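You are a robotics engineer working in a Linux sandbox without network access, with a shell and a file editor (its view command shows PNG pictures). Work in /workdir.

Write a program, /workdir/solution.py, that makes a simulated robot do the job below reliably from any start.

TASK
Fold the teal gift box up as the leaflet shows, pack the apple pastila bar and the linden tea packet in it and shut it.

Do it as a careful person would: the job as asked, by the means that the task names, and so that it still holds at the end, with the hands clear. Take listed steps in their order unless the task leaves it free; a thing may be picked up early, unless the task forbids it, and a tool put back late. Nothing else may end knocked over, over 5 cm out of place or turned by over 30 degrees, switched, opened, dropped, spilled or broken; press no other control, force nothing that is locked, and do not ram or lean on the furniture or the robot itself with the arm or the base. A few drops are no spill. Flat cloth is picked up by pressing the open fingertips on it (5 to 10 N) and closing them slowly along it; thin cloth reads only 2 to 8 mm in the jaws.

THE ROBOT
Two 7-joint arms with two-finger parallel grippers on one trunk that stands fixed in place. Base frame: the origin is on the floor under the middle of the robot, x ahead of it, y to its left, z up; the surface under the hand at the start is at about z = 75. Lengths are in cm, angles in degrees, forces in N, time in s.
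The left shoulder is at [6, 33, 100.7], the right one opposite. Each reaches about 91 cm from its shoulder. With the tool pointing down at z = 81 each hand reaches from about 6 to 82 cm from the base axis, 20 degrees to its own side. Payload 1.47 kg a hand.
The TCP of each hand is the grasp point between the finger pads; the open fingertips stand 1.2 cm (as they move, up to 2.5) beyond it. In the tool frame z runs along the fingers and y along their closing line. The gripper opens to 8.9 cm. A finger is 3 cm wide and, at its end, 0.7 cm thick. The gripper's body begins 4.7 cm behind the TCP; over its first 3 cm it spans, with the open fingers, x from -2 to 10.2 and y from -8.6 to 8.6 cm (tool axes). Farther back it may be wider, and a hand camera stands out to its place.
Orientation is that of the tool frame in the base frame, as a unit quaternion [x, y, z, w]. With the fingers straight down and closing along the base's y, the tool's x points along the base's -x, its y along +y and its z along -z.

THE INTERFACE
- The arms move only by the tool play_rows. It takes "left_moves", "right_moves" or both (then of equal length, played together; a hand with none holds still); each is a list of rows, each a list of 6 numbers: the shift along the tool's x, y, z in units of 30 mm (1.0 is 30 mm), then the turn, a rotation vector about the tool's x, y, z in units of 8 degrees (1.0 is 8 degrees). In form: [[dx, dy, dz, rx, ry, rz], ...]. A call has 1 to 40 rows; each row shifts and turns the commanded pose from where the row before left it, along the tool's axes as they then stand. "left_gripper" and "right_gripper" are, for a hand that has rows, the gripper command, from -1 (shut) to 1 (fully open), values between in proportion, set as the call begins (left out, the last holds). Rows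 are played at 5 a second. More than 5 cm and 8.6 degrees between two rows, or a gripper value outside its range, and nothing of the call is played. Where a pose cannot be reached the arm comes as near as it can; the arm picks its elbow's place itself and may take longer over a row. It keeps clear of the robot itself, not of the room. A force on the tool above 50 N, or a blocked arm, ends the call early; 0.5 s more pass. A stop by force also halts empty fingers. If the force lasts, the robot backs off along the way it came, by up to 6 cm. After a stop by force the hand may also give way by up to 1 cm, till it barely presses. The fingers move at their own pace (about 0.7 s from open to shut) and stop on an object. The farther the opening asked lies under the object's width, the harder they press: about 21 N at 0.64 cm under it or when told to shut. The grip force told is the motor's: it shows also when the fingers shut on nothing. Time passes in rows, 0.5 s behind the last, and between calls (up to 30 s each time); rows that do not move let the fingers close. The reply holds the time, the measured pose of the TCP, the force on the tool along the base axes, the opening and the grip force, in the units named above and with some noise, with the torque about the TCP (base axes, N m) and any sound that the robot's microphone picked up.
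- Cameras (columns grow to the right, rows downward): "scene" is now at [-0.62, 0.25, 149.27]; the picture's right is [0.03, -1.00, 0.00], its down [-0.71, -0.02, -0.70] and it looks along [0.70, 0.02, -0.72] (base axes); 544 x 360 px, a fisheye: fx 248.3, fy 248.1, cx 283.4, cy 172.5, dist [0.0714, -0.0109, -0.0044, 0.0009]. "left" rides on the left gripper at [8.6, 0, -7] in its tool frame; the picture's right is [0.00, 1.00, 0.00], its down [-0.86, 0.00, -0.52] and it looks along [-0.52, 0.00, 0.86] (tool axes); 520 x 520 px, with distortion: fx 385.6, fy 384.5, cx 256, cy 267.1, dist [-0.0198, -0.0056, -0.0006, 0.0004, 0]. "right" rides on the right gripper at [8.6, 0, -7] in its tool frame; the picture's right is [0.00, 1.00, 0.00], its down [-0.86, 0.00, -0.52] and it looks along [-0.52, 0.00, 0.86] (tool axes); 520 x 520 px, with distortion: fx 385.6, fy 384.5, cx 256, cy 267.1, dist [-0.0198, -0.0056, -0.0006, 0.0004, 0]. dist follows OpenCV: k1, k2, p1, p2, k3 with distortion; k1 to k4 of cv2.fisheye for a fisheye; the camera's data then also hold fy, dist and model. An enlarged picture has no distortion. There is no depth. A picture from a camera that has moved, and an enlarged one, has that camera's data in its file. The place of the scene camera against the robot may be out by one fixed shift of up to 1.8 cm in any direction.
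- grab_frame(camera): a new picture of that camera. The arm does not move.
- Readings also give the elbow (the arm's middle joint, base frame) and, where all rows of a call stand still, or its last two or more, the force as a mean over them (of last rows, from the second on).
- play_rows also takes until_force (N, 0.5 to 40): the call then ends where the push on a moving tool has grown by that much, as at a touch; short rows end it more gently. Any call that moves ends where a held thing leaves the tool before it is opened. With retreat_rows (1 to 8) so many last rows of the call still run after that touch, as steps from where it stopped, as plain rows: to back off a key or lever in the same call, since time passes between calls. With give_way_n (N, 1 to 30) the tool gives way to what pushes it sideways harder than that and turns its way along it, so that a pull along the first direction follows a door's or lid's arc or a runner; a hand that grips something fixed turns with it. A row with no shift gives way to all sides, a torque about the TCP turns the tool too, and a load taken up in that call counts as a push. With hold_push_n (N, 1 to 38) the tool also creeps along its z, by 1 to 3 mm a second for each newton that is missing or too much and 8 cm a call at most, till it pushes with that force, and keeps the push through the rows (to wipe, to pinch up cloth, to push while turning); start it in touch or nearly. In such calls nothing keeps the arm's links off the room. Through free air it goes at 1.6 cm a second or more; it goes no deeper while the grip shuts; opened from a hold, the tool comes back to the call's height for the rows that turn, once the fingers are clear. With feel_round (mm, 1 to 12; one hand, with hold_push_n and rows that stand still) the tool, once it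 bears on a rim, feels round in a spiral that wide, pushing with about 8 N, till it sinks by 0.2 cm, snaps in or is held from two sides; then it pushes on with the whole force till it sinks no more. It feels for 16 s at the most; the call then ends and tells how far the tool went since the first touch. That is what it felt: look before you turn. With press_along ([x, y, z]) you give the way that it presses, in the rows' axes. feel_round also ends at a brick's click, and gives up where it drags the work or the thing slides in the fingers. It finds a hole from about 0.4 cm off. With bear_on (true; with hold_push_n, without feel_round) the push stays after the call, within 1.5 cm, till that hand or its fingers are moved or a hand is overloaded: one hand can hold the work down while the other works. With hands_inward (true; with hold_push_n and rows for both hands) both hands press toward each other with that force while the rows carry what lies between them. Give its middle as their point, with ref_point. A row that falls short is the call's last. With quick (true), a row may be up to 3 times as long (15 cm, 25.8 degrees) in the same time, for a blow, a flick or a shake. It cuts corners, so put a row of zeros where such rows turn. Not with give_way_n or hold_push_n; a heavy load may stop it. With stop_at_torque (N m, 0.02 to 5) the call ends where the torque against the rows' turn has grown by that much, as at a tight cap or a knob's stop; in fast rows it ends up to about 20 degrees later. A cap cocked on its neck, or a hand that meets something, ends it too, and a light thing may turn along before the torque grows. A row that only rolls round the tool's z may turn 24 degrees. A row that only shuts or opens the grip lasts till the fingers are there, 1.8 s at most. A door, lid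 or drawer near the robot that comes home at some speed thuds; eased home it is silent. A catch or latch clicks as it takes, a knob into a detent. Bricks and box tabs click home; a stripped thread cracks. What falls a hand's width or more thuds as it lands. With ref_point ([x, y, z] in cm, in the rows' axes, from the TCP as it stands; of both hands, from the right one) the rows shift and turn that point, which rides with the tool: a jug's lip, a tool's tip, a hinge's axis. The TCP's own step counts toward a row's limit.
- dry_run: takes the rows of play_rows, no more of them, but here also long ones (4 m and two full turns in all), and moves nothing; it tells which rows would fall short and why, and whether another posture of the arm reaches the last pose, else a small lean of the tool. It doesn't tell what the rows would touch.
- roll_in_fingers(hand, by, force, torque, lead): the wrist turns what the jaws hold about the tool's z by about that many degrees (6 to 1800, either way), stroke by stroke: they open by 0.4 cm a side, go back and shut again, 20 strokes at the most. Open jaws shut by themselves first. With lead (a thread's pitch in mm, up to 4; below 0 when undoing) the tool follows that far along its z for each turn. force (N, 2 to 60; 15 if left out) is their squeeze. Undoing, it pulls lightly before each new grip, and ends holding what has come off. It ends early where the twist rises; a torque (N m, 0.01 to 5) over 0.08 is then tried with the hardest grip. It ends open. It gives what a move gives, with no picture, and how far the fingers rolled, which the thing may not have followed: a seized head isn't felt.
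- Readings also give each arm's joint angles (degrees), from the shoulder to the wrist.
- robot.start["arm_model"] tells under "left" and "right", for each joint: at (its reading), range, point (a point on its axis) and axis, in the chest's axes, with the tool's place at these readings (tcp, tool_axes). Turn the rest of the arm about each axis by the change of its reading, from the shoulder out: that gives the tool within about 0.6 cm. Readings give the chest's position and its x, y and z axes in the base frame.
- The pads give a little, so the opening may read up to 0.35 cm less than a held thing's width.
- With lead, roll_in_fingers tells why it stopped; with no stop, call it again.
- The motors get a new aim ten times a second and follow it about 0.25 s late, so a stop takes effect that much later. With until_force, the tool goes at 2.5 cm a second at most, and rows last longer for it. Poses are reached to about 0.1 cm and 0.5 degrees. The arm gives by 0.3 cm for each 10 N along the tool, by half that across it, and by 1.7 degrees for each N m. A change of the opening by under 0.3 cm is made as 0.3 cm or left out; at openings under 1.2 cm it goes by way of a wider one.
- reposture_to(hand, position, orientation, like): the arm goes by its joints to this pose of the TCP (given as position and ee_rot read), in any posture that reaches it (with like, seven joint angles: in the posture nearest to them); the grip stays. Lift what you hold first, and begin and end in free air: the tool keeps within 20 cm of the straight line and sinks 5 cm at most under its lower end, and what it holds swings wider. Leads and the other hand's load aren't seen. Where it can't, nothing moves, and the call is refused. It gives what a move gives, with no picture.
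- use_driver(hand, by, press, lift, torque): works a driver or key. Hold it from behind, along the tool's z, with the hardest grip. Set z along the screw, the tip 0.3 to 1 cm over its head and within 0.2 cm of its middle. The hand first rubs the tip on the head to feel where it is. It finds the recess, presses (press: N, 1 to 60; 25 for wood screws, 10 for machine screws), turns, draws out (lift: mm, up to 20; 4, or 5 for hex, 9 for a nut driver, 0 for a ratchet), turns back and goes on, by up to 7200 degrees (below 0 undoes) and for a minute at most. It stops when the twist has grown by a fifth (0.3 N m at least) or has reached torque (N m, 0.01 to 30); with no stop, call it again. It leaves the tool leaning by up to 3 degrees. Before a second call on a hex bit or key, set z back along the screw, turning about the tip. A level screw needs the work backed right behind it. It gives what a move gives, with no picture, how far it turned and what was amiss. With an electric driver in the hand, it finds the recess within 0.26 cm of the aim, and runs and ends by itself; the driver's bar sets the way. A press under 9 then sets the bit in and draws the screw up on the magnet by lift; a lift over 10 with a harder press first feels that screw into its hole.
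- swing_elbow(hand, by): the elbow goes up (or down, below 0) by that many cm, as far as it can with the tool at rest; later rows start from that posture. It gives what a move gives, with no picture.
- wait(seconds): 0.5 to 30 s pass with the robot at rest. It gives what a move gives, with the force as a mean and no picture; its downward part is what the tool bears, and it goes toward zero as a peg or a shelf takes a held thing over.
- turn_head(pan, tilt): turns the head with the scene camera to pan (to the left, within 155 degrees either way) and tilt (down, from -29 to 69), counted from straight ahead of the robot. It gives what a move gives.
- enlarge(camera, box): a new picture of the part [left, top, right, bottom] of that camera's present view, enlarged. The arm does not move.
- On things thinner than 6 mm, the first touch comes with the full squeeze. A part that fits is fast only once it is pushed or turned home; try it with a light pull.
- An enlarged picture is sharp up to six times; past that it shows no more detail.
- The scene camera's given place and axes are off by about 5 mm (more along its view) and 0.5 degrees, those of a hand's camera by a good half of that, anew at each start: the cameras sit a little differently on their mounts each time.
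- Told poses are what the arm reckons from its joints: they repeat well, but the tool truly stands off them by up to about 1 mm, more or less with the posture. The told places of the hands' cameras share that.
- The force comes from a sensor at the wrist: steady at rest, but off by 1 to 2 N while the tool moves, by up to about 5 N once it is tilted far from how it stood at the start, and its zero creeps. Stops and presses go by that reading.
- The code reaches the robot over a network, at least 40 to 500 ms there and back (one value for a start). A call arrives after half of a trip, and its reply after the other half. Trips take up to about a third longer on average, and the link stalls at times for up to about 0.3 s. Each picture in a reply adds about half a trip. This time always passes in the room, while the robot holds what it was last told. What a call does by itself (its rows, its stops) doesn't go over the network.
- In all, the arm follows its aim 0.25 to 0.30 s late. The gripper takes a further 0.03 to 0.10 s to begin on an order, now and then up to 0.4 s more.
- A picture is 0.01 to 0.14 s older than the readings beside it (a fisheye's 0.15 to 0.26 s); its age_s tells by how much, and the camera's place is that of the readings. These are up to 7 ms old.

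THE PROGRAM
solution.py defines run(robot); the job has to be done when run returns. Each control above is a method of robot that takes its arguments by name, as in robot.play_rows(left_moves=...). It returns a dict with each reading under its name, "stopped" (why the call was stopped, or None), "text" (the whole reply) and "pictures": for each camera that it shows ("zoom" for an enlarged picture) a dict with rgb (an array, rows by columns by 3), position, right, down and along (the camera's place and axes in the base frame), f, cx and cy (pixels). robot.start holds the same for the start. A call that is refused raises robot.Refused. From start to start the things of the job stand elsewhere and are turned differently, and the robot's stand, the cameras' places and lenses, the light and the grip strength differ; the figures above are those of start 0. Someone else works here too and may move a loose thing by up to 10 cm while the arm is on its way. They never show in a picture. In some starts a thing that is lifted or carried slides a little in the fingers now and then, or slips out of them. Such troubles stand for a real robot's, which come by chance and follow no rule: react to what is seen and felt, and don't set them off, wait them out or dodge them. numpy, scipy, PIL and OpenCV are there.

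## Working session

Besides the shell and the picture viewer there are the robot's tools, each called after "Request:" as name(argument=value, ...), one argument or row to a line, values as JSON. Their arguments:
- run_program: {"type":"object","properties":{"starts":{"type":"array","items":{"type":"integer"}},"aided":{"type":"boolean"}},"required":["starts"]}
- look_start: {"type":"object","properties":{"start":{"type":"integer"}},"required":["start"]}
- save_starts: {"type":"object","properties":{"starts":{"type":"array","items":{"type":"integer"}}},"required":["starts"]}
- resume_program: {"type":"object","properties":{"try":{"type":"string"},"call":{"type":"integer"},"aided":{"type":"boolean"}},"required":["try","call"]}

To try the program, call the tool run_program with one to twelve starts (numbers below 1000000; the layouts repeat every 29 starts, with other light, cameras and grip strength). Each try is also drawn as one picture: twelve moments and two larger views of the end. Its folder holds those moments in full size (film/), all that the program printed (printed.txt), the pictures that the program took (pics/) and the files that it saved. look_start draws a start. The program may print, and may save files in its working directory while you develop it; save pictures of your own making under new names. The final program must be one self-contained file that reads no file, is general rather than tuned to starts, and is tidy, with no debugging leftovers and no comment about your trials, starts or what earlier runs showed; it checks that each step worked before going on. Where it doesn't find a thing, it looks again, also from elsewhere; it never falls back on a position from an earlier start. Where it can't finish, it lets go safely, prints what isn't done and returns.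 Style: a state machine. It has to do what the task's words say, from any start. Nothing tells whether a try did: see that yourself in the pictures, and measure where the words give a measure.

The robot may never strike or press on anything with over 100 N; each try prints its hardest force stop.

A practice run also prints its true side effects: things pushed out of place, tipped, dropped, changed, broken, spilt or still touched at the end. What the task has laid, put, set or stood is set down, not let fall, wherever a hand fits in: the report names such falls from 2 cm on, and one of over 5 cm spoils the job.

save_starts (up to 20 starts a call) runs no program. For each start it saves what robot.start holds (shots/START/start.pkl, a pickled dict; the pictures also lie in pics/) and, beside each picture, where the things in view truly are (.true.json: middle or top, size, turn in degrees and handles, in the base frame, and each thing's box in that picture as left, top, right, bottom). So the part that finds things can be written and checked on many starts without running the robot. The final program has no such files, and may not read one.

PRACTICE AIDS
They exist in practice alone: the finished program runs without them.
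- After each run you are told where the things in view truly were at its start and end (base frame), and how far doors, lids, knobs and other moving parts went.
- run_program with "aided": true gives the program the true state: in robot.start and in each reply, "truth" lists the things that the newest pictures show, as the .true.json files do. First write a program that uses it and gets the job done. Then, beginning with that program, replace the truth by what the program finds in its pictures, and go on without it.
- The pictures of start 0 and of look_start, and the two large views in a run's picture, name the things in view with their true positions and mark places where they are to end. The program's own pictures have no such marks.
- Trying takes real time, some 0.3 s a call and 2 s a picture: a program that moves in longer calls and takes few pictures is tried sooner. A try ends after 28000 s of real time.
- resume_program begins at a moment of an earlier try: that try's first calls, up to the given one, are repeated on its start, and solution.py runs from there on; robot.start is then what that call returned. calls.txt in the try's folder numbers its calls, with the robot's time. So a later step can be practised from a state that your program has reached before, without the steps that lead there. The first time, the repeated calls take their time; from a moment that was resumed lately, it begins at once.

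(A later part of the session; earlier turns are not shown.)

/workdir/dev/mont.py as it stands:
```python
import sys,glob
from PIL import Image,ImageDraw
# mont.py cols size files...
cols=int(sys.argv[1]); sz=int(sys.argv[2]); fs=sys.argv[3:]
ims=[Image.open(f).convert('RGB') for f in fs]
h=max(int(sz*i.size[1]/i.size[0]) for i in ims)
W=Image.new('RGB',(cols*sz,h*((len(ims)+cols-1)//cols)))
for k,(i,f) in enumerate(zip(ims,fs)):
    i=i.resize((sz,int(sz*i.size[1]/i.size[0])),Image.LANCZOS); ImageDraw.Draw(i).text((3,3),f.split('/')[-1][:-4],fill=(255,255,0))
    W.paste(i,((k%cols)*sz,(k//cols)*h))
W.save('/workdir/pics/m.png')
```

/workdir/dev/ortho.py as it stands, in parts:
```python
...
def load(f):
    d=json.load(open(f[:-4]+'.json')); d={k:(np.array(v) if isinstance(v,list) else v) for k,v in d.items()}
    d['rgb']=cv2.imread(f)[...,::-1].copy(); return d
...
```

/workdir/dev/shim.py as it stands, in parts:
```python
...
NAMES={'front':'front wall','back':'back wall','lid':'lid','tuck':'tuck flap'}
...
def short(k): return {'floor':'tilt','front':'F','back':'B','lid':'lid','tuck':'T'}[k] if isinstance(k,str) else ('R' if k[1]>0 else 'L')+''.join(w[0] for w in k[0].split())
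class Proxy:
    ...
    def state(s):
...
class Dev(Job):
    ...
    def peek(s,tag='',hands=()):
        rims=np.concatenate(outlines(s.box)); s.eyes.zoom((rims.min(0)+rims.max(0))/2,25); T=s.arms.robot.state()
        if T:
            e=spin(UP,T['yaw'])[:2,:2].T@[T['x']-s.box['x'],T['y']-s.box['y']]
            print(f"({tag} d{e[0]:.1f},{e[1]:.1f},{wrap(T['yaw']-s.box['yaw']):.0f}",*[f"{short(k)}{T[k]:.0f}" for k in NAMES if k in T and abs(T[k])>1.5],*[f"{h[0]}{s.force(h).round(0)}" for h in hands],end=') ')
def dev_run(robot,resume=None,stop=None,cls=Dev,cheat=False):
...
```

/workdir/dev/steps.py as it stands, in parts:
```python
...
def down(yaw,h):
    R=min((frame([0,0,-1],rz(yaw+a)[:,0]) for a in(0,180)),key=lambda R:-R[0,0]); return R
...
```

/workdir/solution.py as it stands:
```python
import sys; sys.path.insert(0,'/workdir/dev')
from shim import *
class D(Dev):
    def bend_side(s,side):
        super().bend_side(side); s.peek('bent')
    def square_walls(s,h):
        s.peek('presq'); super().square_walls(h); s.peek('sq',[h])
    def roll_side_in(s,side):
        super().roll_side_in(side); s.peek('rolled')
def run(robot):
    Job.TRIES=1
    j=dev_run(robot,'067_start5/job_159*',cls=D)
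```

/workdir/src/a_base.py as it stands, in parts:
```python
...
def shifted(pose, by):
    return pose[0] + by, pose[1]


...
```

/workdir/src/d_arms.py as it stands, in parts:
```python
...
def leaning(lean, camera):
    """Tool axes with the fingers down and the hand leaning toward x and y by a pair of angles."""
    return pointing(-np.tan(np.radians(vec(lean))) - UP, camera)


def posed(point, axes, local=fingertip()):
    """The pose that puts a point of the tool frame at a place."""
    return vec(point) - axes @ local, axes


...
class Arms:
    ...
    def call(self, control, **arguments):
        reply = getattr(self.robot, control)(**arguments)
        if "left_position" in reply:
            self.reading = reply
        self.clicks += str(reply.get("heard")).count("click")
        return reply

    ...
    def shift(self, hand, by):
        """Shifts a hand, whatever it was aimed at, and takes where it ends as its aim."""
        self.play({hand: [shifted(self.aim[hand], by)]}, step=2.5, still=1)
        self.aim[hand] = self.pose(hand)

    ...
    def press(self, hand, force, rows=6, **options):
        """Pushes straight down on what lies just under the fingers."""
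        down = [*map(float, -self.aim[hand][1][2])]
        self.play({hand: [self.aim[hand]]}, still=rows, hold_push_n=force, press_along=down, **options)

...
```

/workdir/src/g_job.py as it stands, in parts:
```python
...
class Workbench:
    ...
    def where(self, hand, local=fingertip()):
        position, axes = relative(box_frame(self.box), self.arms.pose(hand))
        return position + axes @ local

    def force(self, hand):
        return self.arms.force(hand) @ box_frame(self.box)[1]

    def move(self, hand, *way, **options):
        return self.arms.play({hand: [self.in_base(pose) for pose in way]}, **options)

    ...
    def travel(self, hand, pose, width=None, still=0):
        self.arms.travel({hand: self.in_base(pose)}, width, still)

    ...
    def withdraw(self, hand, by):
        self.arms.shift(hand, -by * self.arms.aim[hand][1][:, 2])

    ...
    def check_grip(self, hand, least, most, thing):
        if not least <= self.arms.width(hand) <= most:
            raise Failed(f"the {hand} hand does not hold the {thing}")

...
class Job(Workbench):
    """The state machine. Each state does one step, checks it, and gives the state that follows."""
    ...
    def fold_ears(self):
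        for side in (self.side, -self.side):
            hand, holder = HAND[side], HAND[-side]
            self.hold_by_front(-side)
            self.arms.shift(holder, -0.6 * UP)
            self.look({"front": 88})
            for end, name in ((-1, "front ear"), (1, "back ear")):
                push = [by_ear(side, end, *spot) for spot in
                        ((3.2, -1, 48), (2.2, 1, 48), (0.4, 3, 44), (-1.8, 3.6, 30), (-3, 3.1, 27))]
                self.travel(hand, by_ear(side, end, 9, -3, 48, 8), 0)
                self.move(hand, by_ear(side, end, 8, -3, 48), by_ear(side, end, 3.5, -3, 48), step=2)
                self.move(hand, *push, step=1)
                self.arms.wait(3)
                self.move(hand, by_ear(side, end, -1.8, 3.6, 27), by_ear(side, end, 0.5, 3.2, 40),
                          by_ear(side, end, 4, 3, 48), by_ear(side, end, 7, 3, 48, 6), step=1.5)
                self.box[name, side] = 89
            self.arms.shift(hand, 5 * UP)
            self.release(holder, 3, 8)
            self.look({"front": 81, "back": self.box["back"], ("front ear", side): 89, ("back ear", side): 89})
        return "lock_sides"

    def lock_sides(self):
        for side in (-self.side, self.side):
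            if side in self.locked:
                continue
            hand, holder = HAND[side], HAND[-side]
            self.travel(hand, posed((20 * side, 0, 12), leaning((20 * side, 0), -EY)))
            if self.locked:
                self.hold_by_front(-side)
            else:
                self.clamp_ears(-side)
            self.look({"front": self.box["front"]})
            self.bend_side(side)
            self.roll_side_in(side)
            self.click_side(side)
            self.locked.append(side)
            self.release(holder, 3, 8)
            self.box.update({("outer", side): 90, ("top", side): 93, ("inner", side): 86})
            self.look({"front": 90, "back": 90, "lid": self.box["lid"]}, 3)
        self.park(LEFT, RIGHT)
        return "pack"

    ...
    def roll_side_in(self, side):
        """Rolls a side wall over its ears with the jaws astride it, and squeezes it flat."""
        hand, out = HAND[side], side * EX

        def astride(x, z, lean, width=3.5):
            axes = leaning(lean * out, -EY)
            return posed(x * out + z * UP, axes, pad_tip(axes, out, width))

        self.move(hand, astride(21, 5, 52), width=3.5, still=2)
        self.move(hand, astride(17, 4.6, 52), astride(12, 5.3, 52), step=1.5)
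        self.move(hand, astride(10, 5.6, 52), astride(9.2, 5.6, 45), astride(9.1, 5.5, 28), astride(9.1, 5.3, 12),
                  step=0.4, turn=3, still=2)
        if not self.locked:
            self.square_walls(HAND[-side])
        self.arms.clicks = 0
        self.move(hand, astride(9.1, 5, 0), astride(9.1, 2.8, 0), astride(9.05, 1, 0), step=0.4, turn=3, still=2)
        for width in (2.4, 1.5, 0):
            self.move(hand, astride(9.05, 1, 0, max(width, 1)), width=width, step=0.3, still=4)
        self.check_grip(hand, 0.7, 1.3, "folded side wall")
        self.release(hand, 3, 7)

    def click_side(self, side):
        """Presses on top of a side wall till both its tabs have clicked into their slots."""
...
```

```bash
cd /workdir && cut -c1-900 runs/055*/printed.txt | head -30; echo; cut -c1-900 runs/052*/printed.txt | head; cat runs/055*/solution.py | head -40; sed -n '160,215p' runs/068_start5/calls.txt | tr '\n' ';'
```

```text
h:[ 1.4 2. 10.2] F88 Lfe-5 Rbe87 Rfe89 B76 Lbe-11 lid-28 | ear:[ 0.3 0.1 -0.2] F88 Lfe89 Rbe87 Rfe89 B76 Lbe-11 | ear:[ 0.1 0.2 -0.3] F88 Lfe89 Rbe87 Rfe89 B75 Lbe89 | 
clamp:[-0.4 -0.3 0.2] F81 B75 | roll:[-0.4 0. 0.5] F81 B75 tilt8 | 90:[-0.4 0.2 -0.4] F81 Lo85 B75 Lt6 Li5 | 165:[-0.7 -0.1 1.8] F81 Lo93 B75 Lt52 Li13 | rel:[ 0.3 0.2 -0.3] F81 Lo48 B75 Lt23 | 
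up:[-0.3 -0.1 -0.6] F81 Lo79 B75 Lt24 | 52:[-0.6 0.1 -0.1] F81 Lo90 B75 Lt27 Li2 | 45:[-1.6 0.2 0.4] F81 Lo92 B75 Lt38 Li5 | 28:[-1.8 1. 3.2] F81 Lo93 B75 Lt58 Li12 d0.3,-0.0,0 | 12:[-0.4 1.2 4.9] F81 Lo92 B75 Lt66 Li31 d0.3,-0.0,0 | square 0.8:[ 2.1 -2.9 6.6] F91 Lfe91 Rbe91 Lo90 Rfe91 B91 Lt75 Lbe92 Li26 | 
sq:[-0.1 0.4 2.2] F91 Lo90 B91 Lt75 Li26 | low:[ 1. -0.2 1. ] F91 Lo90 B91 Lt99 Li56 | sq 0.96:[0.3 1.3 2.8] F91 Lo90 B91 Lt70 Li110 | open:[0.3 0. 0. ] F91 Lo90 B91 Lt71 Li108 | [ 31.9  19.8  -2.  125.3   1.1  34.3  29.1] [ 77.4  18.  -49.2 121.3  18.2  48.   17. ]
  sound click, click
press:[-4.5 13.2 30.5] F91 Lo90 B91 Lt94 Li86 | ['heard: click, click'] up:[ 0.2 -0.1 -0.1] F91 Lo90 B91 Lt94 Li86 | 
roll:[ 0.5 0.1 -0.7] F90 B91 tilt8 | 90:[ 0.4 -0.2 0.4] F90 Ri6 Ro86 Rt6 | 165:[0.8 0.2 2. ] F90 Ri12 Ro90 Rt64 | rel:[-0.4 -0.2 0.4] F89 Ro47 B91 Rt30 | 
up:[ 0.4 -0.7 0.2] F89 Ro78 B91 Rt32 | 52:[ 0.3 -0.5 0.6] F89 Ro90 B91 Rt32 | 45:[ 0.5 -0.4 1.5] F89 Ri5 Ro90 B91 Rt50 | 28:[ 1.4 -0.5 2.2] F89 Ri9 Ro90 B91 Rt68 | 12:[-0.2 0.5 2.1] F89 Ri9 Ro90 B91 Rt90 | low:[-0.8 -0.4 2.1] F89 Ri54 Ro90 B91 Rt99 | sq 0.91:[-1.5 1. 4.6] F89 Ri109 Ro90 B91 Rt71 | open:[-0.2 -0.2 0.1] F89 Ri100 Ro90 Rt79 |   sound click, click
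press:[ 5.2 11.8 29.8] F90 Ri86 Ro90 B91 Rt94 | ['heard: click, click'] up:[-0.5 -0.2 0.3] F90 Ri86 Ro90 Rt93 | 
free: F90 Ri86 Ro90 Rbe90 Rfe90 B91 Lt93 Rt93 lid-28 | pick tea 5.16 7.6 | put 0.6:[ 0.4 -0. 0.4] F90 Lfe90 Ri86 Ro90 Rbe90 Lo90 Rfe90 B91 Lt93 Lbe90 Rt93 lid-28 | ['stopped in row 8 (right hand): the force on the tool changed by as much as was asked; the commanded pose now lies on the'] pick bar 4.01 16.7 | put 2.4:[-0.5 -0.1 0.1] F90 Lfe90 Ri86 Ro90 Rbe90 Lo90 Rfe90 B91 Lbe90 Rt93 lid-28 | ['stopped in row 8 (left hand): the force on the tool changed by as much as was asked; the commanded pose now lies on the '] end: F90 Ri86 Ro90 Rbe90 Rfe90 B90 Rt93 lid-28 | 

s:[ 3.7 -0.2 5. ] Ro90 B91 F91 | low:[2.3 0.6 3.3] Ro90 B91 F91 | 2.7:2.88,5.0:[1.2 2.1 1.4] Ro90 B91 F91 | 2.0:2.45,11.0:[0.2 1.6 3.2] Ro89 B91 F91 | 1.5:1.99,13.2:[0.2 0.1 3.9] Ro89 B91 F91 | 0:0.91,27.7:[ 3.5 -0.1 4. ] Ro90 B91 F91 | open:[ 0.3 -0. 0.4] Ro90 B91 F91 | again 0.91:[ 2.1 -0.2 -0. ] Ro90 B91 F91 | up:[-0.4 0.1 -0.5] Ri107 Ro90 B91 F91 Rt72 | 
  sound click, click
press:[ 1.1 -13.1 30. ] Ri86 Ro90 B91 F91 Rt94 | ['heard: click, click'] up:[-0.3 -0.2 -0.3] Ri86 Ro90 B91 F91 Rt93 | 
import sys,os
sys.path.insert(0,'/workdir/dev')
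from steps import *
def run(robot):
    b=Job(robot); L,R='left','right'; H=v3((0,-5.4))+UP*.15
    b.locate(); b.locate([0,0,0]); b.rebase(L,R)
    b.grip(R,3,3); b.rise(R,7); b.locate([0,0,0])
    handle(b,L,4.5,(1,0),lean=15,a=82); b.turn(L,H,(-1,0),6); b.rise(L,.6,-UP); b.locate([0,0,0]); b.log('h',L)
    ear(b,R,-1,-1); ear(b,R,-1,1); print()
    b.grip(L,3,3); b.rise(L,7); b.locate([0,0,0]); clamp(b,L,1,.3); b.locate([0,0,0])
    wingup(b,R,L,-1); rollin(b,R,L,-1); print(b.q(L),b.q(R)); click(b,R,-1)
    b.grip(L,3,3); b.rise(L,8); b.mv(L,b.P((18,0,12),tool((20,0),(0,-1)))); b.locate([0,0,0]); handle(b,R,-4.5,(-1,0),lean=-20,a=89); b.locate([0,0,0])
    wingup(b,L,R,1); rollin(b,L,R,1,False); click(b,L,1)
    b.grip(R,3,3); b.park(R,(40,-45,105),8); b.park(L,(40,30,105)); b.locate(); b.log('free')
    put(b,R,'tea',(0,.2,.6),(0,-1)); b.park(R,(40,-45,105)); b.locate()
    put(b,L,'bar',(0,0,2.4),(1,0)); b.pic(L); b.park(L); b.locate([0,0,3]); b.log('end')
160 331.0 s play_rows;161 334.2 s play_rows;162 335.5 s play_rows;163 337.4 s play_rows;164 337.5 s enlarge;165 339.1 s play_rows;166 340.7 s play_rows;167 342.8 s play_rows;168 343.9 s play_rows;169 347.3 s play_rows;170 350.2 s play_rows;171 352.9 s play_rows;172 352.9 s enlarge;173 354.5 s play_rows;174 356.5 s play_rows;175 361.8 s play_rows;176 361.9 s enlarge;177 363.0 s play_rows;178 364.1 s play_rows;179 365.1 s play_rows;180 366.2 s play_rows;181 367.2 s play_rows;182 367.3 s enlarge;183 371.5 s play_rows;184 373.3 s play_rows;185 375.7 s play_rows;186 377.4 s play_rows;187 379.1 s play_rows;188 380.5 s play_rows;189 380.6 s enlarge;190 382.1 s play_rows;191 383.0 s play_rows;192 386.2 s play_rows;193 387.5 s play_rows;194 389.0 s play_rows;195 389.8 s play_rows;196 393.1 s play_rows;197 394.3 s play_rows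;198 396.0 s play_rows;199 396.9 s play_rows;200 400.1 s play_rows;201 401.4 s play_rows;202 403.4 s play_rows;203 405.1 s play_rows;204 409.0 s play_rows;205 410.6 s play_rows;206 412.3 s play_rows;207 415.3 s play_rows;
```

View /workdir/runs/068_start5/film.png

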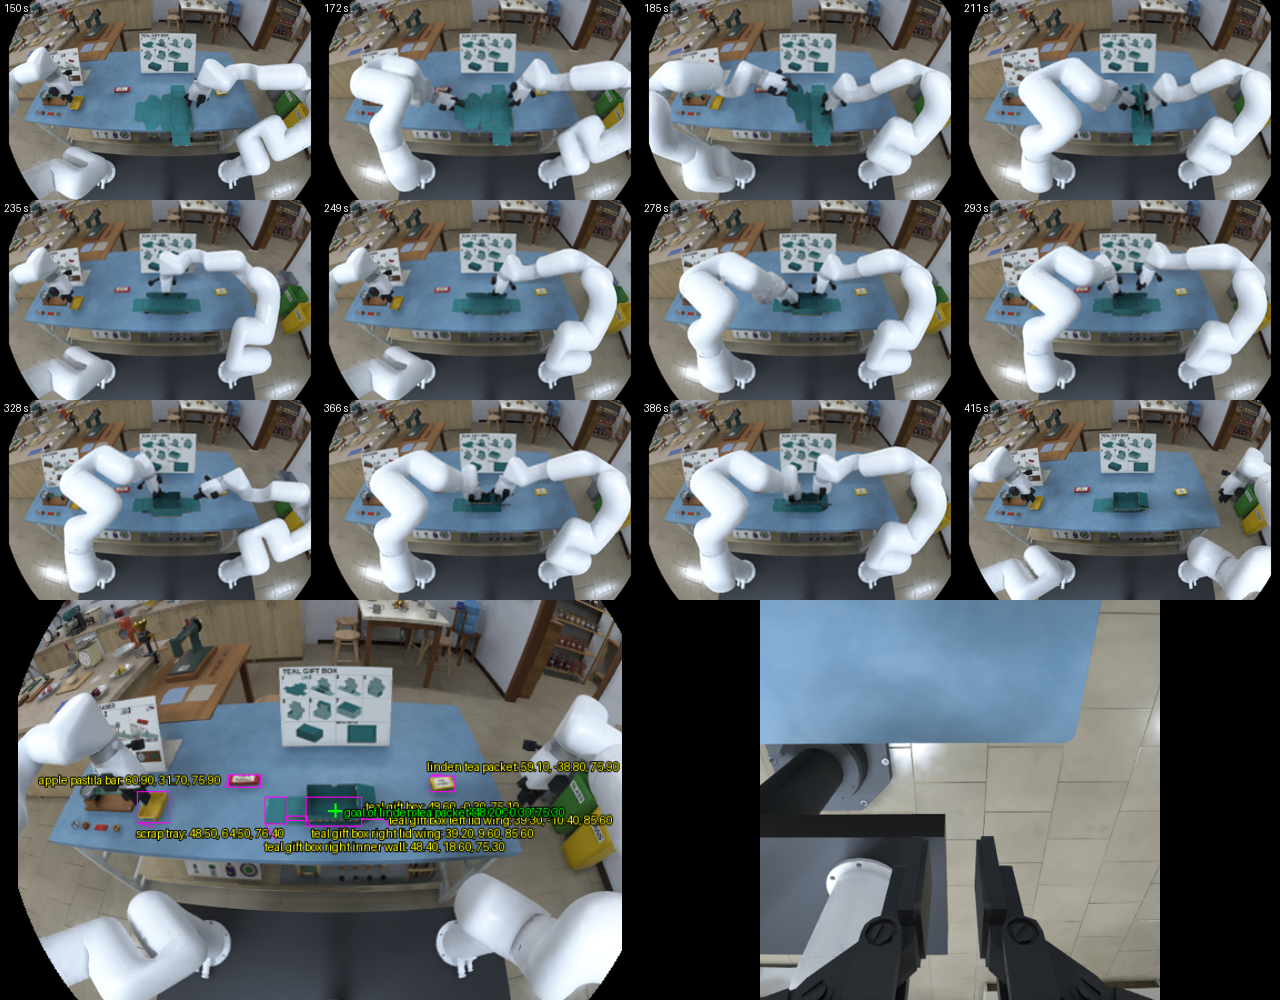

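```bash
cd /workdir && python - <<'E'
p='src/g_job.py'; s=open(p).read()
s=s.replace('''        self.check_grip(hand, 0.7, 1.3, "folded side wall")
''','''        self.check_grip(hand, 0.7, 1.3, "folded side wall")
        self.arms.press(hand, 30)
        self.arms.shift(hand, 0.03 * (self.force(hand)[2] - 10) * UP)
''')
s=s.replace('"""Rolls a side wall over its ears with the jaws astride it, and squeezes it flat."""','"""Rolls a side wall over its ears with the jaws astride it, squeezes it and drags its tabs down."""')
open(p,'w').write(s)
E
cat > solution.py <<'E'
import sys; sys.path.insert(0,'/workdir/dev')
from shim import *
class D(Dev):
    loud=False
    def square_walls(s,h):
        super().square_walls(h); s.peek('sq',[h])
    def release(s,h,*a):
        if s.loud: s.peek(f'drag z{s.where(h)[2]:.2f}',[h])
        super().release(h,*a)
    def roll_side_in(s,side):
        s.loud=True; super().roll_side_in(side); s.peek('rolled'); s.loud=False
def run(robot):
    Job.TRIES=1
    j=dev_run(robot,'067_start5/job_159*',cls=D)
E
```

```text
(no output)
```

Request:
resume_program(
  try="runs/067_start5",
  call=159,
  aided=true,
)

```text
start 5: the program ran to its end; ended at 420 s after 49 calls; force stops 0; side effects: none; picture: runs/069_start5/film.png
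truly, at the start (base frame, cm): teal gift box middle [49.0, -1.4, 75.1], turned -69.0 degrees; apple pastila bar middle [53.2, 32.0, 75.9], turned -88.0 degrees; teal gift box inside top [49.4, -1.3, 75.3], turned -69.0 degrees; linden tea packet middle [51.8, -35.9, 75.9], turned 99.0 degrees; teal gift box right front ear middle [45.1, -14.6, 75.1], turned to -0.0 degrees (shut 90.0, open 0.0); teal gift box right inner wall middle [55.9, -19.0, 75.1], turned to 0.0 degrees (shut 90.0, open 0.0); teal gift box right wall top middle [54.7, -15.8, 75.1], turned to 0.0 degrees (shut 90.0, open 0.0); teal gift box right outer wall middle [53.4, -12.6, 75.1], turned to -0.0 degrees (shut 90.0, open 0.0); teal gift box left inner wall middle [42.1, 16.2, 75.1], turned to 0.0 degrees (shut 90.0, open 0.0); teal gift box left wall top middle [43.3, 13.0, 75.1], turned to 0.0 degrees (shut 90.0, open 0.0); teal gift box left outer wall middle [44.6, 9.8, 75.1], turned to -0.0 degrees (shut 90.0, open 0.0); teal gift box front wall middle [41.1, -4.5, 75.1], turned to 0.0 degrees (shut 90.0, open 0.0); teal gift box left back ear middle [52.9, 11.8, 75.1], turned to 0.0 degrees (shut 90.0, open 0.0); teal gift box left front ear middle [37.2, 5.7, 75.1], turned to -0.0 degrees (shut 90.0, open 0.0); teal gift box right back ear middle [60.8, -8.4, 75.1], turned to 0.0 degrees (shut 90.0, open 0.0); teal gift box left lid wing middle [61.1, 14.1, 75.1], turned to 0.0 degrees (shut 90.0, open 0.0)
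truly, at the end (base frame, cm): teal gift box middle [48.6, -0.4, 75.1], turned 90.0 degrees; apple pastila bar middle [60.9, 31.7, 75.9], turned -88.0 degrees; teal gift box inside top [48.2, -0.4, 75.3], turned 90.0 degrees; linden tea packet middle [59.1, -38.8, 75.9], turned 99.0 degrees; scrap tray middle [48.5, 64.5, 76.4], turned -90.0 degrees; teal gift box left lid wing middle [40.9, -10.5, 86.1], turned to 0.2 degrees (shut 90.0, open 0.0); teal gift box right lid wing middle [40.8, 9.6, 86.1], turned to 0.7 degrees (shut 90.0, open 0.0); teal gift box right inner wall middle [48.5, 18.5, 75.3], turned to 0.0 degrees (shut 90.0, open 0.0); teal gift box right wall top middle [48.5, 15.1, 75.2], turned to 0.1 degrees (shut 90.0, open 0.0)
truly, parts that move: teal gift box right front ear turns from 90 (shut) to 0 (open) degrees: -0 at the start, -0 to 93.2 on the way, 90 at the end; teal gift box right inner wall turns from 90 (shut) to 0 (open) degrees: 0 at the start, 0 to 0 on the way, 0 at the end; teal gift box right wall top turns from 90 (shut) to 0 (open) degrees: 0 at the start, 0 to 0.1 on the way, 0.1 at the end; teal gift box right outer wall turns from 90 (shut) to 0 (open) degrees: -0 at the start, -0 to 7.5 on the way, 0.6 at the end; teal gift box left inner wall turns from 90 (shut) to 0 (open) degrees: 0 at the start, 0 to 110.6 on the way, 108.9 at the end; teal gift box left wall top turns from 90 (shut) to 0 (open) degrees: 0 at the start, 0 to 98.7 on the way, 70.1 at the end; teal gift box left outer wall turns from 90 (shut) to 0 (open) degrees: -0 at the start, -0 to 90.4 on the way, 89.8 at the end; teal gift box front wall turns from 90 (shut) to 0 (open) degrees: 0 at the start, 0 to 91.4 on the way, 91.3 at the end

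#159 lock_sides t329: w0.3 <164 a0.82 e-0.03,0.00,-0.0> (sq d0.0,0.0,0 F91 B91 Rfe91 Rbe91 Lfe90 Lbe90 Lo90 Lt74 Li30 l[ 2. -4.  9.]) w0.91 (drag z0.43 d-0.2,0.2,0 F91 B91 Rfe90 Rbe90 Lfe90 Lbe90 Lo90 Lt70 Li110 r[-7.  6. 22.]) (rolled d-0.2,0.2,0 F91 B91 Rfe90 Rbe90 Lfe90 Lbe90 Lo90 Lt69 Li110) Trouble in rolling the side walls over into their slots: the side wall's tabs did not click in.
Not done: rolling the side walls over into their slots, packing, folding the lid's wings, shutting the lid.
real 272s
```

```bash
cd /workdir && sed -n '180,210p' runs/069_start5/calls.txt | tr '\n' ';'; cat runs/047*/printed.txt | cut -c1-700; cat runs/047*/solution.py | tail -15; cat runs/046*/printed.txt | cut -c1-600 | tail -5
```

```text
180 367.1 s enlarge;181 371.2 s play_rows;182 373.1 s play_rows;183 375.5 s play_rows;184 377.1 s play_rows;185 379.2 s play_rows;186 380.3 s play_rows;187 380.4 s enlarge;188 382.9 s play_rows;189 384.4 s play_rows;190 384.4 s enlarge;191 386.0 s play_rows;192 386.8 s play_rows;193 390.1 s play_rows;194 391.4 s play_rows;195 392.8 s play_rows;196 393.7 s play_rows;197 396.9 s play_rows;198 398.2 s play_rows;199 399.9 s play_rows;200 400.7 s play_rows;201 404.0 s play_rows;202 405.2 s play_rows;203 407.3 s play_rows;204 409.0 s play_rows;205 412.8 s play_rows;206 414.5 s play_rows;207 416.2 s play_rows;208 419.8 s play_rows;s:[-0.3 -0.2 -0.1] Lbe90 Lfe90 Rt70 Ri109 B91 Ro90 F91 Rfe90 | rel:[0.5 0.3 0.3] Lbe89 Lfe90 Rt70 Ri109 B91 Ro90 F91 Rfe90 | Lfree:[-0.4 -0.2 -0.1] Lbe89 Lfe90 Rt70 Ri109 B91 Ro90 F91 Rfe90 lid-28 | x:[-0.3 -0.2 -0.2] Lbe89 Lfe90 Rt70 Ri109 B82 F91 lid-28 | 6.8:[-0.3 -0. 1.4] Rt70 Ri109 B82 Ro90 F91 | 6.6:[ 0. -1.8 5.4] Rt71 Ri108 B82 Ro90 F82 | 6.4:[ 0.1 -2.7 7.5] Rt72 Ri107 B82 Ro90 F82 | 6.2:[ 0.2 -2.7 10.6] Rt74 Ri105 B82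 Ro90 F82 | 6:[ 0.4 -4.6 14.3] Rt77 Ri103 B82 Ro90 F82 | 5.8:[ 0.4 -5.4 16.3] Rt80 Ri100 B83 Ro90 F83 |   ! right err [ 0.08 -0.02  1.04] ['heard: click, click', 'stops so far: 1, the hardest at 50 N']
  sound click, click
['heard: click, click'] 5.6:[ 0.4 -7.3 20.2] Rt82 Ri99 B83 Ro90 F88 |   ! right err [0.1  0.04 1.12] ['stops so far: 1, the hardest at 50 N']
5.4:[ 0.4 -15.7 40.5] Rt94 Ri86 B87 Ro90 F88 | up:[-0.4 -0.3 -0.2] Lbe89 Lfe90 Rt93 Ri86 B88 Ro90 Rfe90 lid-28 Rbe90 | .5, 60.2, 67.8, 126.1, 28.3, 21.7, -115.8]
left_elbow: [26.79, 49.9, 113.52]
right_position: [52.68, -16.8, 93.44]
right_ee_rot: [-0.001, 1.0, 0.001, 0.0]
right_ft_force: [0.1, 0.3, -0.3]
right_moment: [-0.05, 0.05, 0.0]
right_gripper_width: 0.0
right_grasp_force: 20.6
right_joint angles: [92.1, 45.8, -91.3, 111.4, 47.7, 76.2, 165.4]
right_elbow: [10.5, -11.9, 121.2]
left joints allow a turn about the tool's z of: [120.0, -310.0]
chest position: [-0.0, 0.01, 100.72]
chest axes: [[1.0, 0.0, 0.0], [0.0, 1.0, 0.0], [0.0, 0.0, 1.0]]
head pan, tilt: [-6.9, 53.9]
stops so far: 1, the hardest at 50 N
from steps import *
def run(robot):
    b=Job(robot); L,h='left','right'; s=1
    b.locate(); b.locate([0,0,0]); b.rebase(L,h); b.log('s',h)
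    R=frame([.5,0,-1],[0,-1,0]); 
    b.grip(L,3,3); say(b); b.log('rel',L); b.rise(L,8); b.locate([0,0,0]); b.log('Lfree',h)
    b.reach(right=b.P((16,0,16),tool((0,0),(0,-1))),rg=-1)
    Rl=frame([1,0,-.5],[0,0,1]); b.reach(left=b.P((-4,0,6),Rl)); b.pic('left'); b.zoom('left',[170,130,350,310]); b.log('x',h)
    b.reach(left=b.P((-10,0,12),Rl)); b.pic('left')
    R=tool((0,0),(0,-1)); b.reach(right=b.P((8.3,0,8),R)); b.mv(h,b.P((8.3,0,7),R))
    for z in (6.8,6.6,6.4,6.2,6,5.8,5.6,5.4):
        b.mv(h,b.P((8.3,0,z),R),still=2); say(b); b.log(z,h,SIDE[1])
        if b.Fb(h)[2]>30: break
    b.rise(h,5); b.log('up',h); b.reach(right=b.P((16,0,16),R)); b.reach(left=b.P((-4,0,6),Rl)); b.pic('left'); b.zoom('left',[170,130,350,310])
    print(b.last['text'][-600:])
s:[0.5 0.3 0. ] Lbe90 Lfe90 Ri6 B92 F92 Ro85 Rt6 | low:[ 0.6 -0.3 0.2] Ri3 B92 F92 Ro88 Rt4 | 110:[ 2.6 -0.6 0.4] Ri4 B92 F92 Ro90 Rt7 | 130:[ 4.7 -0.6 1.7] Ri9 B92 Ro90 Rt16 | 150:[ 3.6 -0.7 3.2] Ri9 B92 Ro90 Rt37 | 165:[ 2.5 -0.6 3.8] Ri9 B92 F92 Ro90 Rt55 | 180:[ 3.5 -2. 7.6] Ri9 B92 F92 Ro90 Rt64 |   ! right err [ 0.29 -0.57  0.81] ['stops so far: 1, the hardest at 50 N']
195:[10. -1.1 11.7] Ri9 B92 F92 Ro90 Rt65 | 210:[13.7 2. 15.4] Ri25 B92 F92 Ro90 Rt68 d-0.4,0.2,1 | rel:[-0.3 -0.2 -0.1] Ri10 B92 F92 Ro51 Rt36 d-0.3,0.0,0 | 
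5.8,4.3:[ 3.6 -0.7 3.1] Ri23 B92 F92 Ro90 Rt65 d-0.3,0.0,0 |   ! right err [-0.18  0.39 -0.51] ['stops so far: 1, the hardest at 50 N', 'stopped in row 8 (right hand): the held thing left the tool; the commanded pose is now the measured one']
['stopped in row 8 (right hand): the held thing left the tool; the commanded pose is now the measured one'] 5.4,4.3:[ 3.3 -0.5 4.2] Ri41 B91 F92 Ro90 Rt66 d-0.3,0.0,0 | 4.8,4:[-0.9 -0.3 1.2] Ri55 B91 F91 Ro89 Rt71 | 4.2,2.8:[-0.8 0. 1.4] Ri66 B91 F91 Ro89 Rt74 | 3,2.8:[-0. -0.3 0.1] Ri78 B91 F91 Ro89 Rt76 | 2,2.8:[-0.8 -0.3 -0.3] Ri90 B91 F91 Ro89 Rt75 | 0,2.8:[-2.4 -0.8 -0.3] Ri110 B91 F91 Ro90 Rt70 | open:[-0.3 -0.2 -0.1] Ri109 B91 F91 Ro90 Rt70 | 
```

```bash
cd /workdir && cat >> dev/shim.py <<'E'
def dev_job(robot,resume,n,cls=Dev):
    px=Proxy(robot); job=cls(px)
    class U(pickle.Unpickler):
        def find_class(s,m,n): return globals()[n] if n in('Arms','Eyes','Chain','View','Packet') else super().find_class(m,n)
    _,_,job.__dict__=U(open(glob.glob('/workdir/runs/'+resume)[0],'rb')).load(); job.arms.robot=px; px.n=n
    job.arms.call('wait',seconds=.5); job.arms.aim={h:job.arms.pose(h) for h in SIDE}
    job.peek('start'); T=px.state(); job.box.update({k:v for k,v in T.items() if k!='tilt'}); return job
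E
cat > solution.py <<'E'
import sys; sys.path.insert(0,'/workdir/dev')
from shim import *
def run(robot):
    s=dev_job(robot,'067_start5/job_159*',190); h=RIGHT; side=-1
    def tell(tag):
        s.peek(''); T=s.arms.robot.state(); print(tag,s.where(h),s.force(h).round(0),s.force(LEFT).round(0),*[f"{short(k)}{T[k]}" for k in ('front','back',('top',-1),('inner',-1)) if k in T])
    _p=s.peek; 
    import io,contextlib
    def quiet(t):
        with contextlib.redirect_stdout(io.StringIO()): _p(t)
    s.peek=quiet
    pose=posed((8.3*side,0,7),leaning((0,0),-EY))
    s.move(h,shifted(pose,UP),width=0,still=3); s.move(h,pose,still=2); tell('over')
    for i in range(12):
        s.move(h,shifted(s.aim(h),-(.4 if i<2 else .25)*UP),still=2); tell(i)
        if s.force(h)[2]>39 or s.arms.clicks>=2: break
    s.withdraw(h,4); tell('up')
E
```

```text
(no output)
```

Request:
resume_program(
  try="runs/069_start5",
  call=190,
  aided=true,
)

```text
start 5: the program ran to its end; ended at 402 s after 23 calls; force stops 0; side effects: gift right front ear is still touched; gift right back ear is still touched; picture: runs/070_start5/film.png
truly, at the start (base frame, cm): teal gift box middle [49.0, -1.4, 75.1], turned -69.0 degrees; apple pastila bar middle [53.2, 32.0, 75.9], turned -88.0 degrees; teal gift box inside top [49.4, -1.3, 75.3], turned -69.0 degrees; linden tea packet middle [51.8, -35.9, 75.9], turned 99.0 degrees; teal gift box right front ear middle [45.1, -14.6, 75.1], turned to -0.0 degrees (shut 90.0, open 0.0); teal gift box right inner wall middle [55.9, -19.0, 75.1], turned to 0.0 degrees (shut 90.0, open 0.0); teal gift box right wall top middle [54.7, -15.8, 75.1], turned to 0.0 degrees (shut 90.0, open 0.0); teal gift box right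 outer wall middle [53.4, -12.6, 75.1], turned to -0.0 degrees (shut 90.0, open 0.0); teal gift box left inner wall middle [42.1, 16.2, 75.1], turned to 0.0 degrees (shut 90.0, open 0.0); teal gift box left wall top middle [43.3, 13.0, 75.1], turned to 0.0 degrees (shut 90.0, open 0.0); teal gift box left outer wall middle [44.6, 9.8, 75.1], turned to -0.0 degrees (shut 90.0, open 0.0); teal gift box front wall middle [41.1, -4.5, 75.1], turned to 0.0 degrees (shut 90.0, open 0.0); teal gift box left back ear middle [52.9, 11.8, 75.1], turned to 0.0 degrees (shut 90.0, open 0.0); teal gift box left front ear middle [37.2, 5.7, 75.1], turned to -0.0 degrees (shut 90.0, open 0.0); teal gift box right back ear middle [60.8, -8.4, 75.1], turned to 0.0 degrees (shut 90.0, open 0.0); teal gift box left lid wing middle [61.1, 14.1, 75.1], turned to 0.0 degrees (shut 90.0, open 0.0)
truly, at the end (base frame, cm): teal gift box middle [48.6, -0.3, 75.2], turned 91.0 degrees; apple pastila bar middle [60.9, 31.7, 75.9], turned -88.0 degrees; teal gift box inside top [48.2, -0.3, 75.3], turned 91.0 degrees; linden tea packet middle [59.1, -38.8, 75.9], turned 99.0 degrees; teal gift box right front ear middle [51.5, 8.2, 78.1], turned to 90.1 degrees (shut 90.0, open 0.0); teal gift box right back ear middle [45.6, 8.1, 78.1], turned to 90.0 degrees (shut 90.0, open 0.0); teal gift box left wall top middle [48.7, -8.9, 81.6], turned to 71.1 degrees (shut 90.0, open 0.0); teal gift box right outer wall middle [48.5, 11.7, 75.2], turned to 0.6 degrees (shut 90.0, open 0.0); teal gift box left inner wall middle [48.7, -8.5, 78.6], turned to 107.9 degrees (shut 90.0, open 0.0); teal gift box right wall top middle [48.5, 15.1, 75.2], turned to 0.1 degrees (shut 90.0, open 0.0); teal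 gift box left outer wall middle [48.7, -9.2, 78.3], turned to 89.8 degrees (shut 90.0, open 0.0); teal gift box left lid wing middle [41.0, -10.4, 86.1], turned to 0.2 degrees (shut 90.0, open 0.0); teal gift box left back ear middle [45.8, -8.9, 78.1], turned to 89.5 degrees (shut 90.0, open 0.0); teal gift box left front ear middle [51.7, -8.8, 78.1], turned to 89.5 degrees (shut 90.0, open 0.0); teal gift box front wall middle [54.0, -0.3, 78.3], turned to 91.4 degrees (shut 90.0, open 0.0); teal gift box back wall middle [43.3, -0.4, 78.3], turned to 91.4 degrees (shut 90.0, open 0.0)
truly, parts that move: teal gift box right front ear turns from 90 (shut) to 0 (open) degrees: -0 at the start, -0 to 93.2 on the way, 90.1 at the end; teal gift box right inner wall turns from 90 (shut) to 0 (open) degrees: 0 at the start, 0 to 0 on the way, 0 at the end; teal gift box right wall top turns from 90 (shut) to 0 (open) degrees: 0 at the start, 0 to 0.1 on the way, 0.1 at the end; teal gift box right outer wall turns from 90 (shut) to 0 (open) degrees: -0 at the start, -0 to 7.5 on the way, 0.6 at the end; teal gift box left inner wall turns from 90 (shut) to 0 (open) degrees: 0 at the start, 0 to 110.6 on the way, 107.9 at the end; teal gift box left wall top turns from 90 (shut) to 0 (open) degrees: 0 at the start, 0 to 98.7 on the way, 71.1 at the end; teal gift box left outer wall turns from 90 (shut) to 0 (open) degrees: -0 at the start, -0 to 90.4 on the way, 89.8 at the end; teal gift box front wall turns from 90 (shut) to 0 (open) degrees: 0 at the start, 0 to 91.4 on the way, 91.4 at the end
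(start d-0.2,0.2,0 F91 B91 Rfe90 Rbe90 Lfe90 Lbe90 Lo90 Lt69 Li110) over [-8.3  -0.02  7.  ] [ 0.  0. -0.] [ 0. -1.  9.] F91.4 B91.4 Lt69.3 Li109.6
0 [-8.27 -0.05  6.84] [-1.  2.  5.] [ 0. -2.  9.] F91.4 B91.4 Lt69.3 Li109.6
1 [-8.26 -0.05  6.82] [-3.  5. 13.] [ 0. -2.  9.] F91.4 B91.4 Lt69.8 Li109.2
2 [-8.26 -0.06  6.81] [-3.  7. 17.] [-0. -2.  9.] F91.4 B91.4 Lt70.2 Li108.7
3 [-8.26 -0.06  6.8 ] [-6. 10. 24.] [-0. -3.  8.] F91.4 B91.4 Lt70.8 Li108.2
4 [-8.26 -0.07  6.79] [-6. 11. 28.] [-0. -3.  8.] F91.4 B91.4 Lt71.2 Li107.8
5 [-8.28 -0.08  6.8 ] [-8. 12. 34.] [-0. -3.  8.] F91.4 B91.4 Lt71.6 Li107.5
6 [-8.27 -0.08  6.8 ] [-9. 14. 38.] [-0. -3.  8.] F91.4 B91.4 Lt71.8 Li107.2
7 [-8.27 -0.09  6.79] [-10.  16.  44.] [-0. -4.  8.] F91.4 B91.4 Lt72.1 Li106.9
up [-8.35  0.06  8.7 ] [0. 0. 0.] [ 0. -1. 10.] F91.4 B91.4 Lt71.1 Li107.9
```

```bash
cd /workdir && python - <<'E'
p='src/g_job.py'; s=open(p).read()
s=s.replace('''astride(9.05, 1, 0), step=0.4, turn=3, still=2)
''','''astride(9.05, 1, 0), step=0.4, turn=3, still=2)
        self.release(HAND[-side], 3, 8)
''')
s=s.replace('''            self.locked.append(side)
            self.release(holder, 3, 8)
''','''            self.locked.append(side)
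''').replace('''            hand, holder = HAND[side], HAND[-side]
            self.travel(hand, posed((20 * side, 0, 12)''','''            self.travel(HAND[side], posed((20 * side, 0, 12)''')
open(p,'w').write(s)
E
cat > solution.py <<'E'
import sys; sys.path.insert(0,'/workdir/dev')
from shim import *
class D(Dev):
    loud=False
    def release(s,h,*a):
        if s.loud: s.peek(f'{h} z{s.where(h)[2]:.2f}',[h])
        super().release(h,*a)
    def roll_side_in(s,side):
        s.loud=True; super().roll_side_in(side); s.peek('rolled'); s.loud=False
def run(robot):
    Job.TRIES=1
    j=dev_run(robot,'067_start5/job_159*',cls=D)
E
```

```text
(no output)
```

Request:
resume_program(
  try="runs/067_start5",
  call=159,
  aided=true,
)

```text
start 5: the program ran to its end; ended at 621 s after 136 calls; force stops 0; side effects: none; picture: runs/071_start5/film.png
truly, at the start (base frame, cm): teal gift box middle [49.0, -1.4, 75.1], turned -69.0 degrees; apple pastila bar middle [53.2, 32.0, 75.9], turned -88.0 degrees; teal gift box inside top [49.4, -1.3, 75.3], turned -69.0 degrees; linden tea packet middle [51.8, -35.9, 75.9], turned 99.0 degrees; teal gift box right front ear middle [45.1, -14.6, 75.1], turned to -0.0 degrees (shut 90.0, open 0.0); teal gift box right inner wall middle [55.9, -19.0, 75.1], turned to 0.0 degrees (shut 90.0, open 0.0); teal gift box right wall top middle [54.7, -15.8, 75.1], turned to 0.0 degrees (shut 90.0, open 0.0); teal gift box right outer wall middle [53.4, -12.6, 75.1], turned to -0.0 degrees (shut 90.0, open 0.0); teal gift box left inner wall middle [42.1, 16.2, 75.1], turned to 0.0 degrees (shut 90.0, open 0.0); teal gift box left wall top middle [43.3, 13.0, 75.1], turned to 0.0 degrees (shut 90.0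, open 0.0); teal gift box left outer wall middle [44.6, 9.8, 75.1], turned to -0.0 degrees (shut 90.0, open 0.0); teal gift box front wall middle [41.1, -4.5, 75.1], turned to 0.0 degrees (shut 90.0, open 0.0); teal gift box left back ear middle [52.9, 11.8, 75.1], turned to 0.0 degrees (shut 90.0, open 0.0); teal gift box left front ear middle [37.2, 5.7, 75.1], turned to -0.0 degrees (shut 90.0, open 0.0); teal gift box right back ear middle [60.8, -8.4, 75.1], turned to 0.0 degrees (shut 90.0, open 0.0); teal gift box left lid wing middle [61.1, 14.1, 75.1], turned to 0.0 degrees (shut 90.0, open 0.0)
truly, at the end (base frame, cm): teal gift box middle [48.6, -0.9, 75.1], turned 90.0 degrees; apple pastila bar middle [48.6, -0.8, 78.0], turned 89.0 degrees; scrap tray middle [48.5, 64.5, 76.4], turned -90.0 degrees
truly, parts that move: teal gift box right front ear turns from 90 (shut) to 0 (open) degrees: -0 at the start, -0 to 93.2 on the way, 89.5 at the end; teal gift box right inner wall turns from 90 (shut) to 0 (open) degrees: 0 at the start, 0 to 109.1 on the way, 98.1 at the end; teal gift box right wall top turns from 90 (shut) to 0 (open) degrees: 0 at the start, 0 to 99.4 on the way, 81.2 at the end; teal gift box right outer wall turns from 90 (shut) to 0 (open) degrees: -0 at the start, -0 to 90.4 on the way, 89.6 at the end; teal gift box left inner wall turns from 90 (shut) to 0 (open) degrees: 0 at the start, 0 to 109.4 on the way, 99.2 at the end; teal gift box left wall top turns from 90 (shut) to 0 (open) degrees: 0 at the start, 0 to 98.7 on the way, 80 at the end; teal gift box left outer wall turns from 90 (shut) to 0 (open) degrees: -0 at the start, -0 to 90.4 on the way, 89.6 at the end; teal gift box front wall turns from 90 (shut) to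 0 (open) degrees: 0 at the start, 0 to 91.3 on the way, 89.2 at the end

#159 lock_sides t329: w0.3 <164 a0.81 e-0.01,0.01,0.2> (left z0.93 d-0.1,0.1,0 F91 B91 Rfe91 Rbe90 Lfe90 Lbe90 Lo90 Lt99 Li55 l[ 2. -2. 10.]) w0.91 [187 heard click, click] (right z0.38 d0.1,0.1,0 F90 B88 lid-30 Rfe90 Rbe88 Lfe90 Lbe90 Lo90 Lt80 Li100 r[-5.  6. 24.]) (rolled d0.2,0.1,0 F90 B88 Rfe90 Rbe88 Lfe90 Lbe90 Lo90 Lt80 Li99) <193 a0.81 e-0.15,-0.05,0.1 Lt93/80 Li86/99> w0.3 <199 a0.53 e-0.17,-0.43,0.2 Lt93/80 Li86/99 tilt0.0/3> (right z4.02 d0.2,0.4,-0 F88 B88 Rfe90 Rbe90 Ro90 Rt99 Ri53 Lfe90 Lbe90 Lo90 Lt80 Li99 r[-2. -0. -0.]) w0.91 [217 heard click, click] (left z0.38 d-0.0,0.5,-0 F89 B89 Rfe90 Rbe90 Ro90 Rt81 Ri99 Lfe90 Lo90 Lt80 Li99 l[ 3.  5. 23.]) (rolled d-0.1,0.5,0 F89 B89 Rfe90 Rbe90 Ro90 Rt81 Ri98 Lfe90 Lo90 Lt80 Li99) <223 a0.60 e-0.12,0.04,1.1 Ri86/98 Lt93/80 Li86/99> 
#224 pack t448: <225 a0.77 e0.01,-0.06,-0.4> w5.17 w5.17 w5.17 <239 a0.69 e0.05,-0.08,-0.4> w3.99 w3.99 w3.99 
#252 fold_wings t516: <253 a0.73 e0.07,-0.07,0.4> w0.3 w0.27 <261 a0.76 e0.06,-0.05,0.3 lid-29/-26 Ri86/98 Lt93/80 Li86/99> w0.72 w0.8 
#268 shut_lid t563: <269 a0.77 e-0.08,-0.10,1.2 lid24/20 Ri86/98 Lt93/80 Li86/99> [286 stop: stopped in row 6 (right hand): the held thing left the tool; the comma] <295 a0.80 e-0.09,0.55,-1.0> The box is folded, packed and shut.
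real 769s
```

View /workdir/runs/071_start5/film.png

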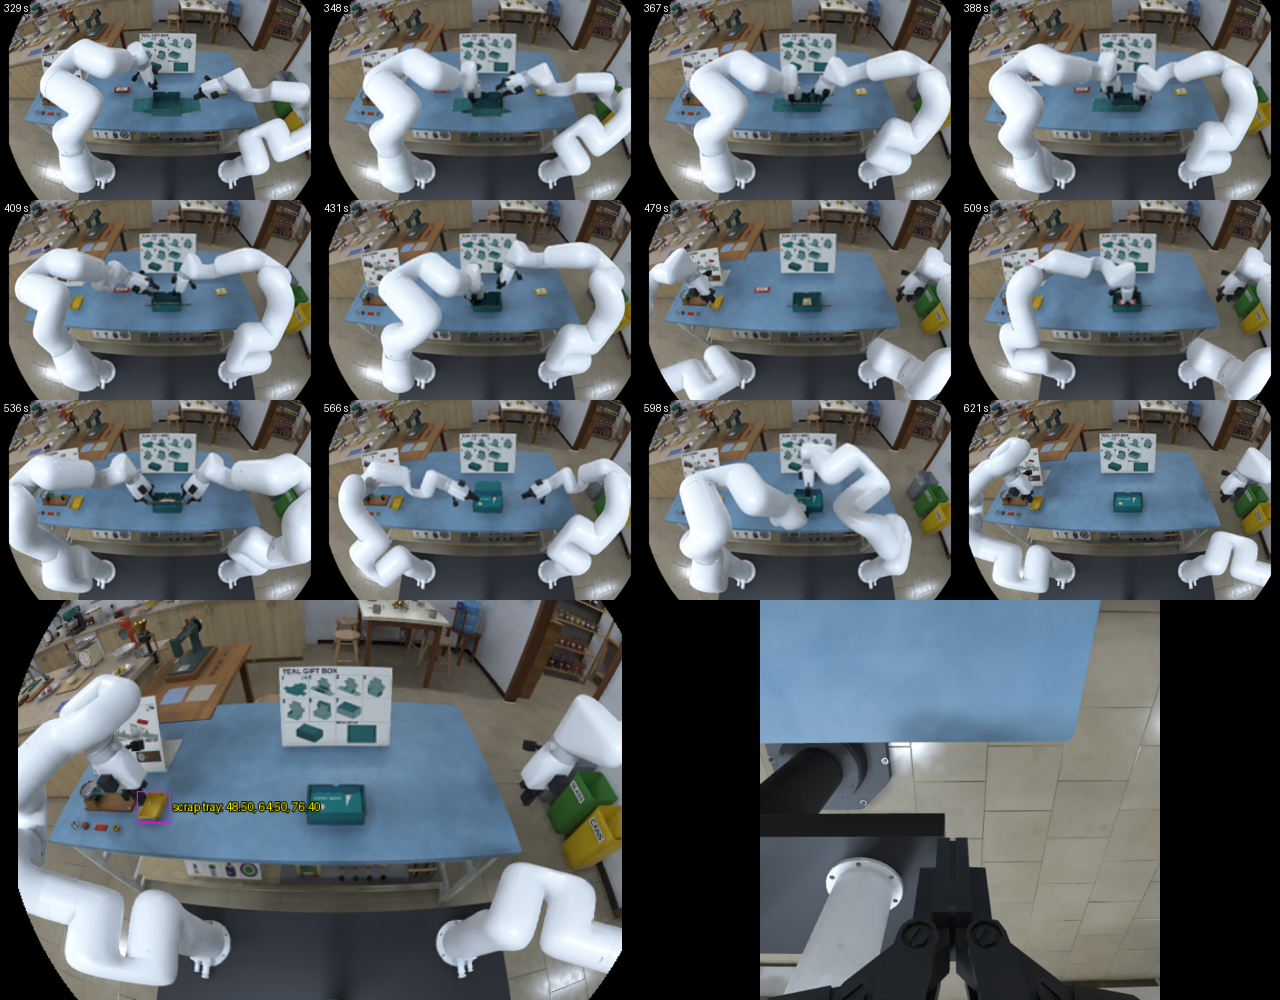

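```bash
cd /workdir; ls runs/071_start5 runs/071_start5/pics | grep -v json | tr '\n' ' '; python dev/mont.py 3 420 $(ls runs/071_start5/pics/*zoom.png | tail -3); python - <<'E'
import pickle,sys
sys.path.insert(0,'dev')
from shim import *
for n,pic,prior,fs,res,T in pickle.load(open('runs/071_start5/looks.pkl','rb'))[-2:]:
    print(n,{short(k) if k in NAMES else k:round(float(v),1) for k,v in T.items()})
E
```

```text
runs/071_start5: calls.txt film film.png job_159_lock_sides.pkl job_224_pack.pkl job_252_fold_wings.pkl job_268_shut_lid.pkl looks.pkl main.py pics printed.txt solution.py  runs/071_start5/pics: 198_zoom.png 203_zoom.png 222_zoom.png 230_zoom.png 234_zoom.png 235_zoom.png 241_zoom.png 254_zoom.png 263_zoom.png 266_zoom.png 267_zoom.png 269_zoom.png 270_zoom.png 272_right.png 285_zoom.png 286_zoom.png 288_left.png 300_zoom.png 309_zoom.png 317_zoom.png 345_zoom.png 269 {'x': 48.2, 'y': -0.8, 'yaw': 88.4, 'tilt': 1.0, 'F': 89.4, 'B': 91.2, 'lid': 20.2, 'T': 1.0, 'Ro': 89.6, 'Rt': 81.2, 'Ri': 98.1, 'Rw': 172.0, 'Lo': 89.6, 'Lt': 80.0, 'Li': 99.3, 'Lw': 103.1}
295 {'x': 48.6, 'y': -0.9, 'yaw': 90.0, 'tilt': 0.0}
```

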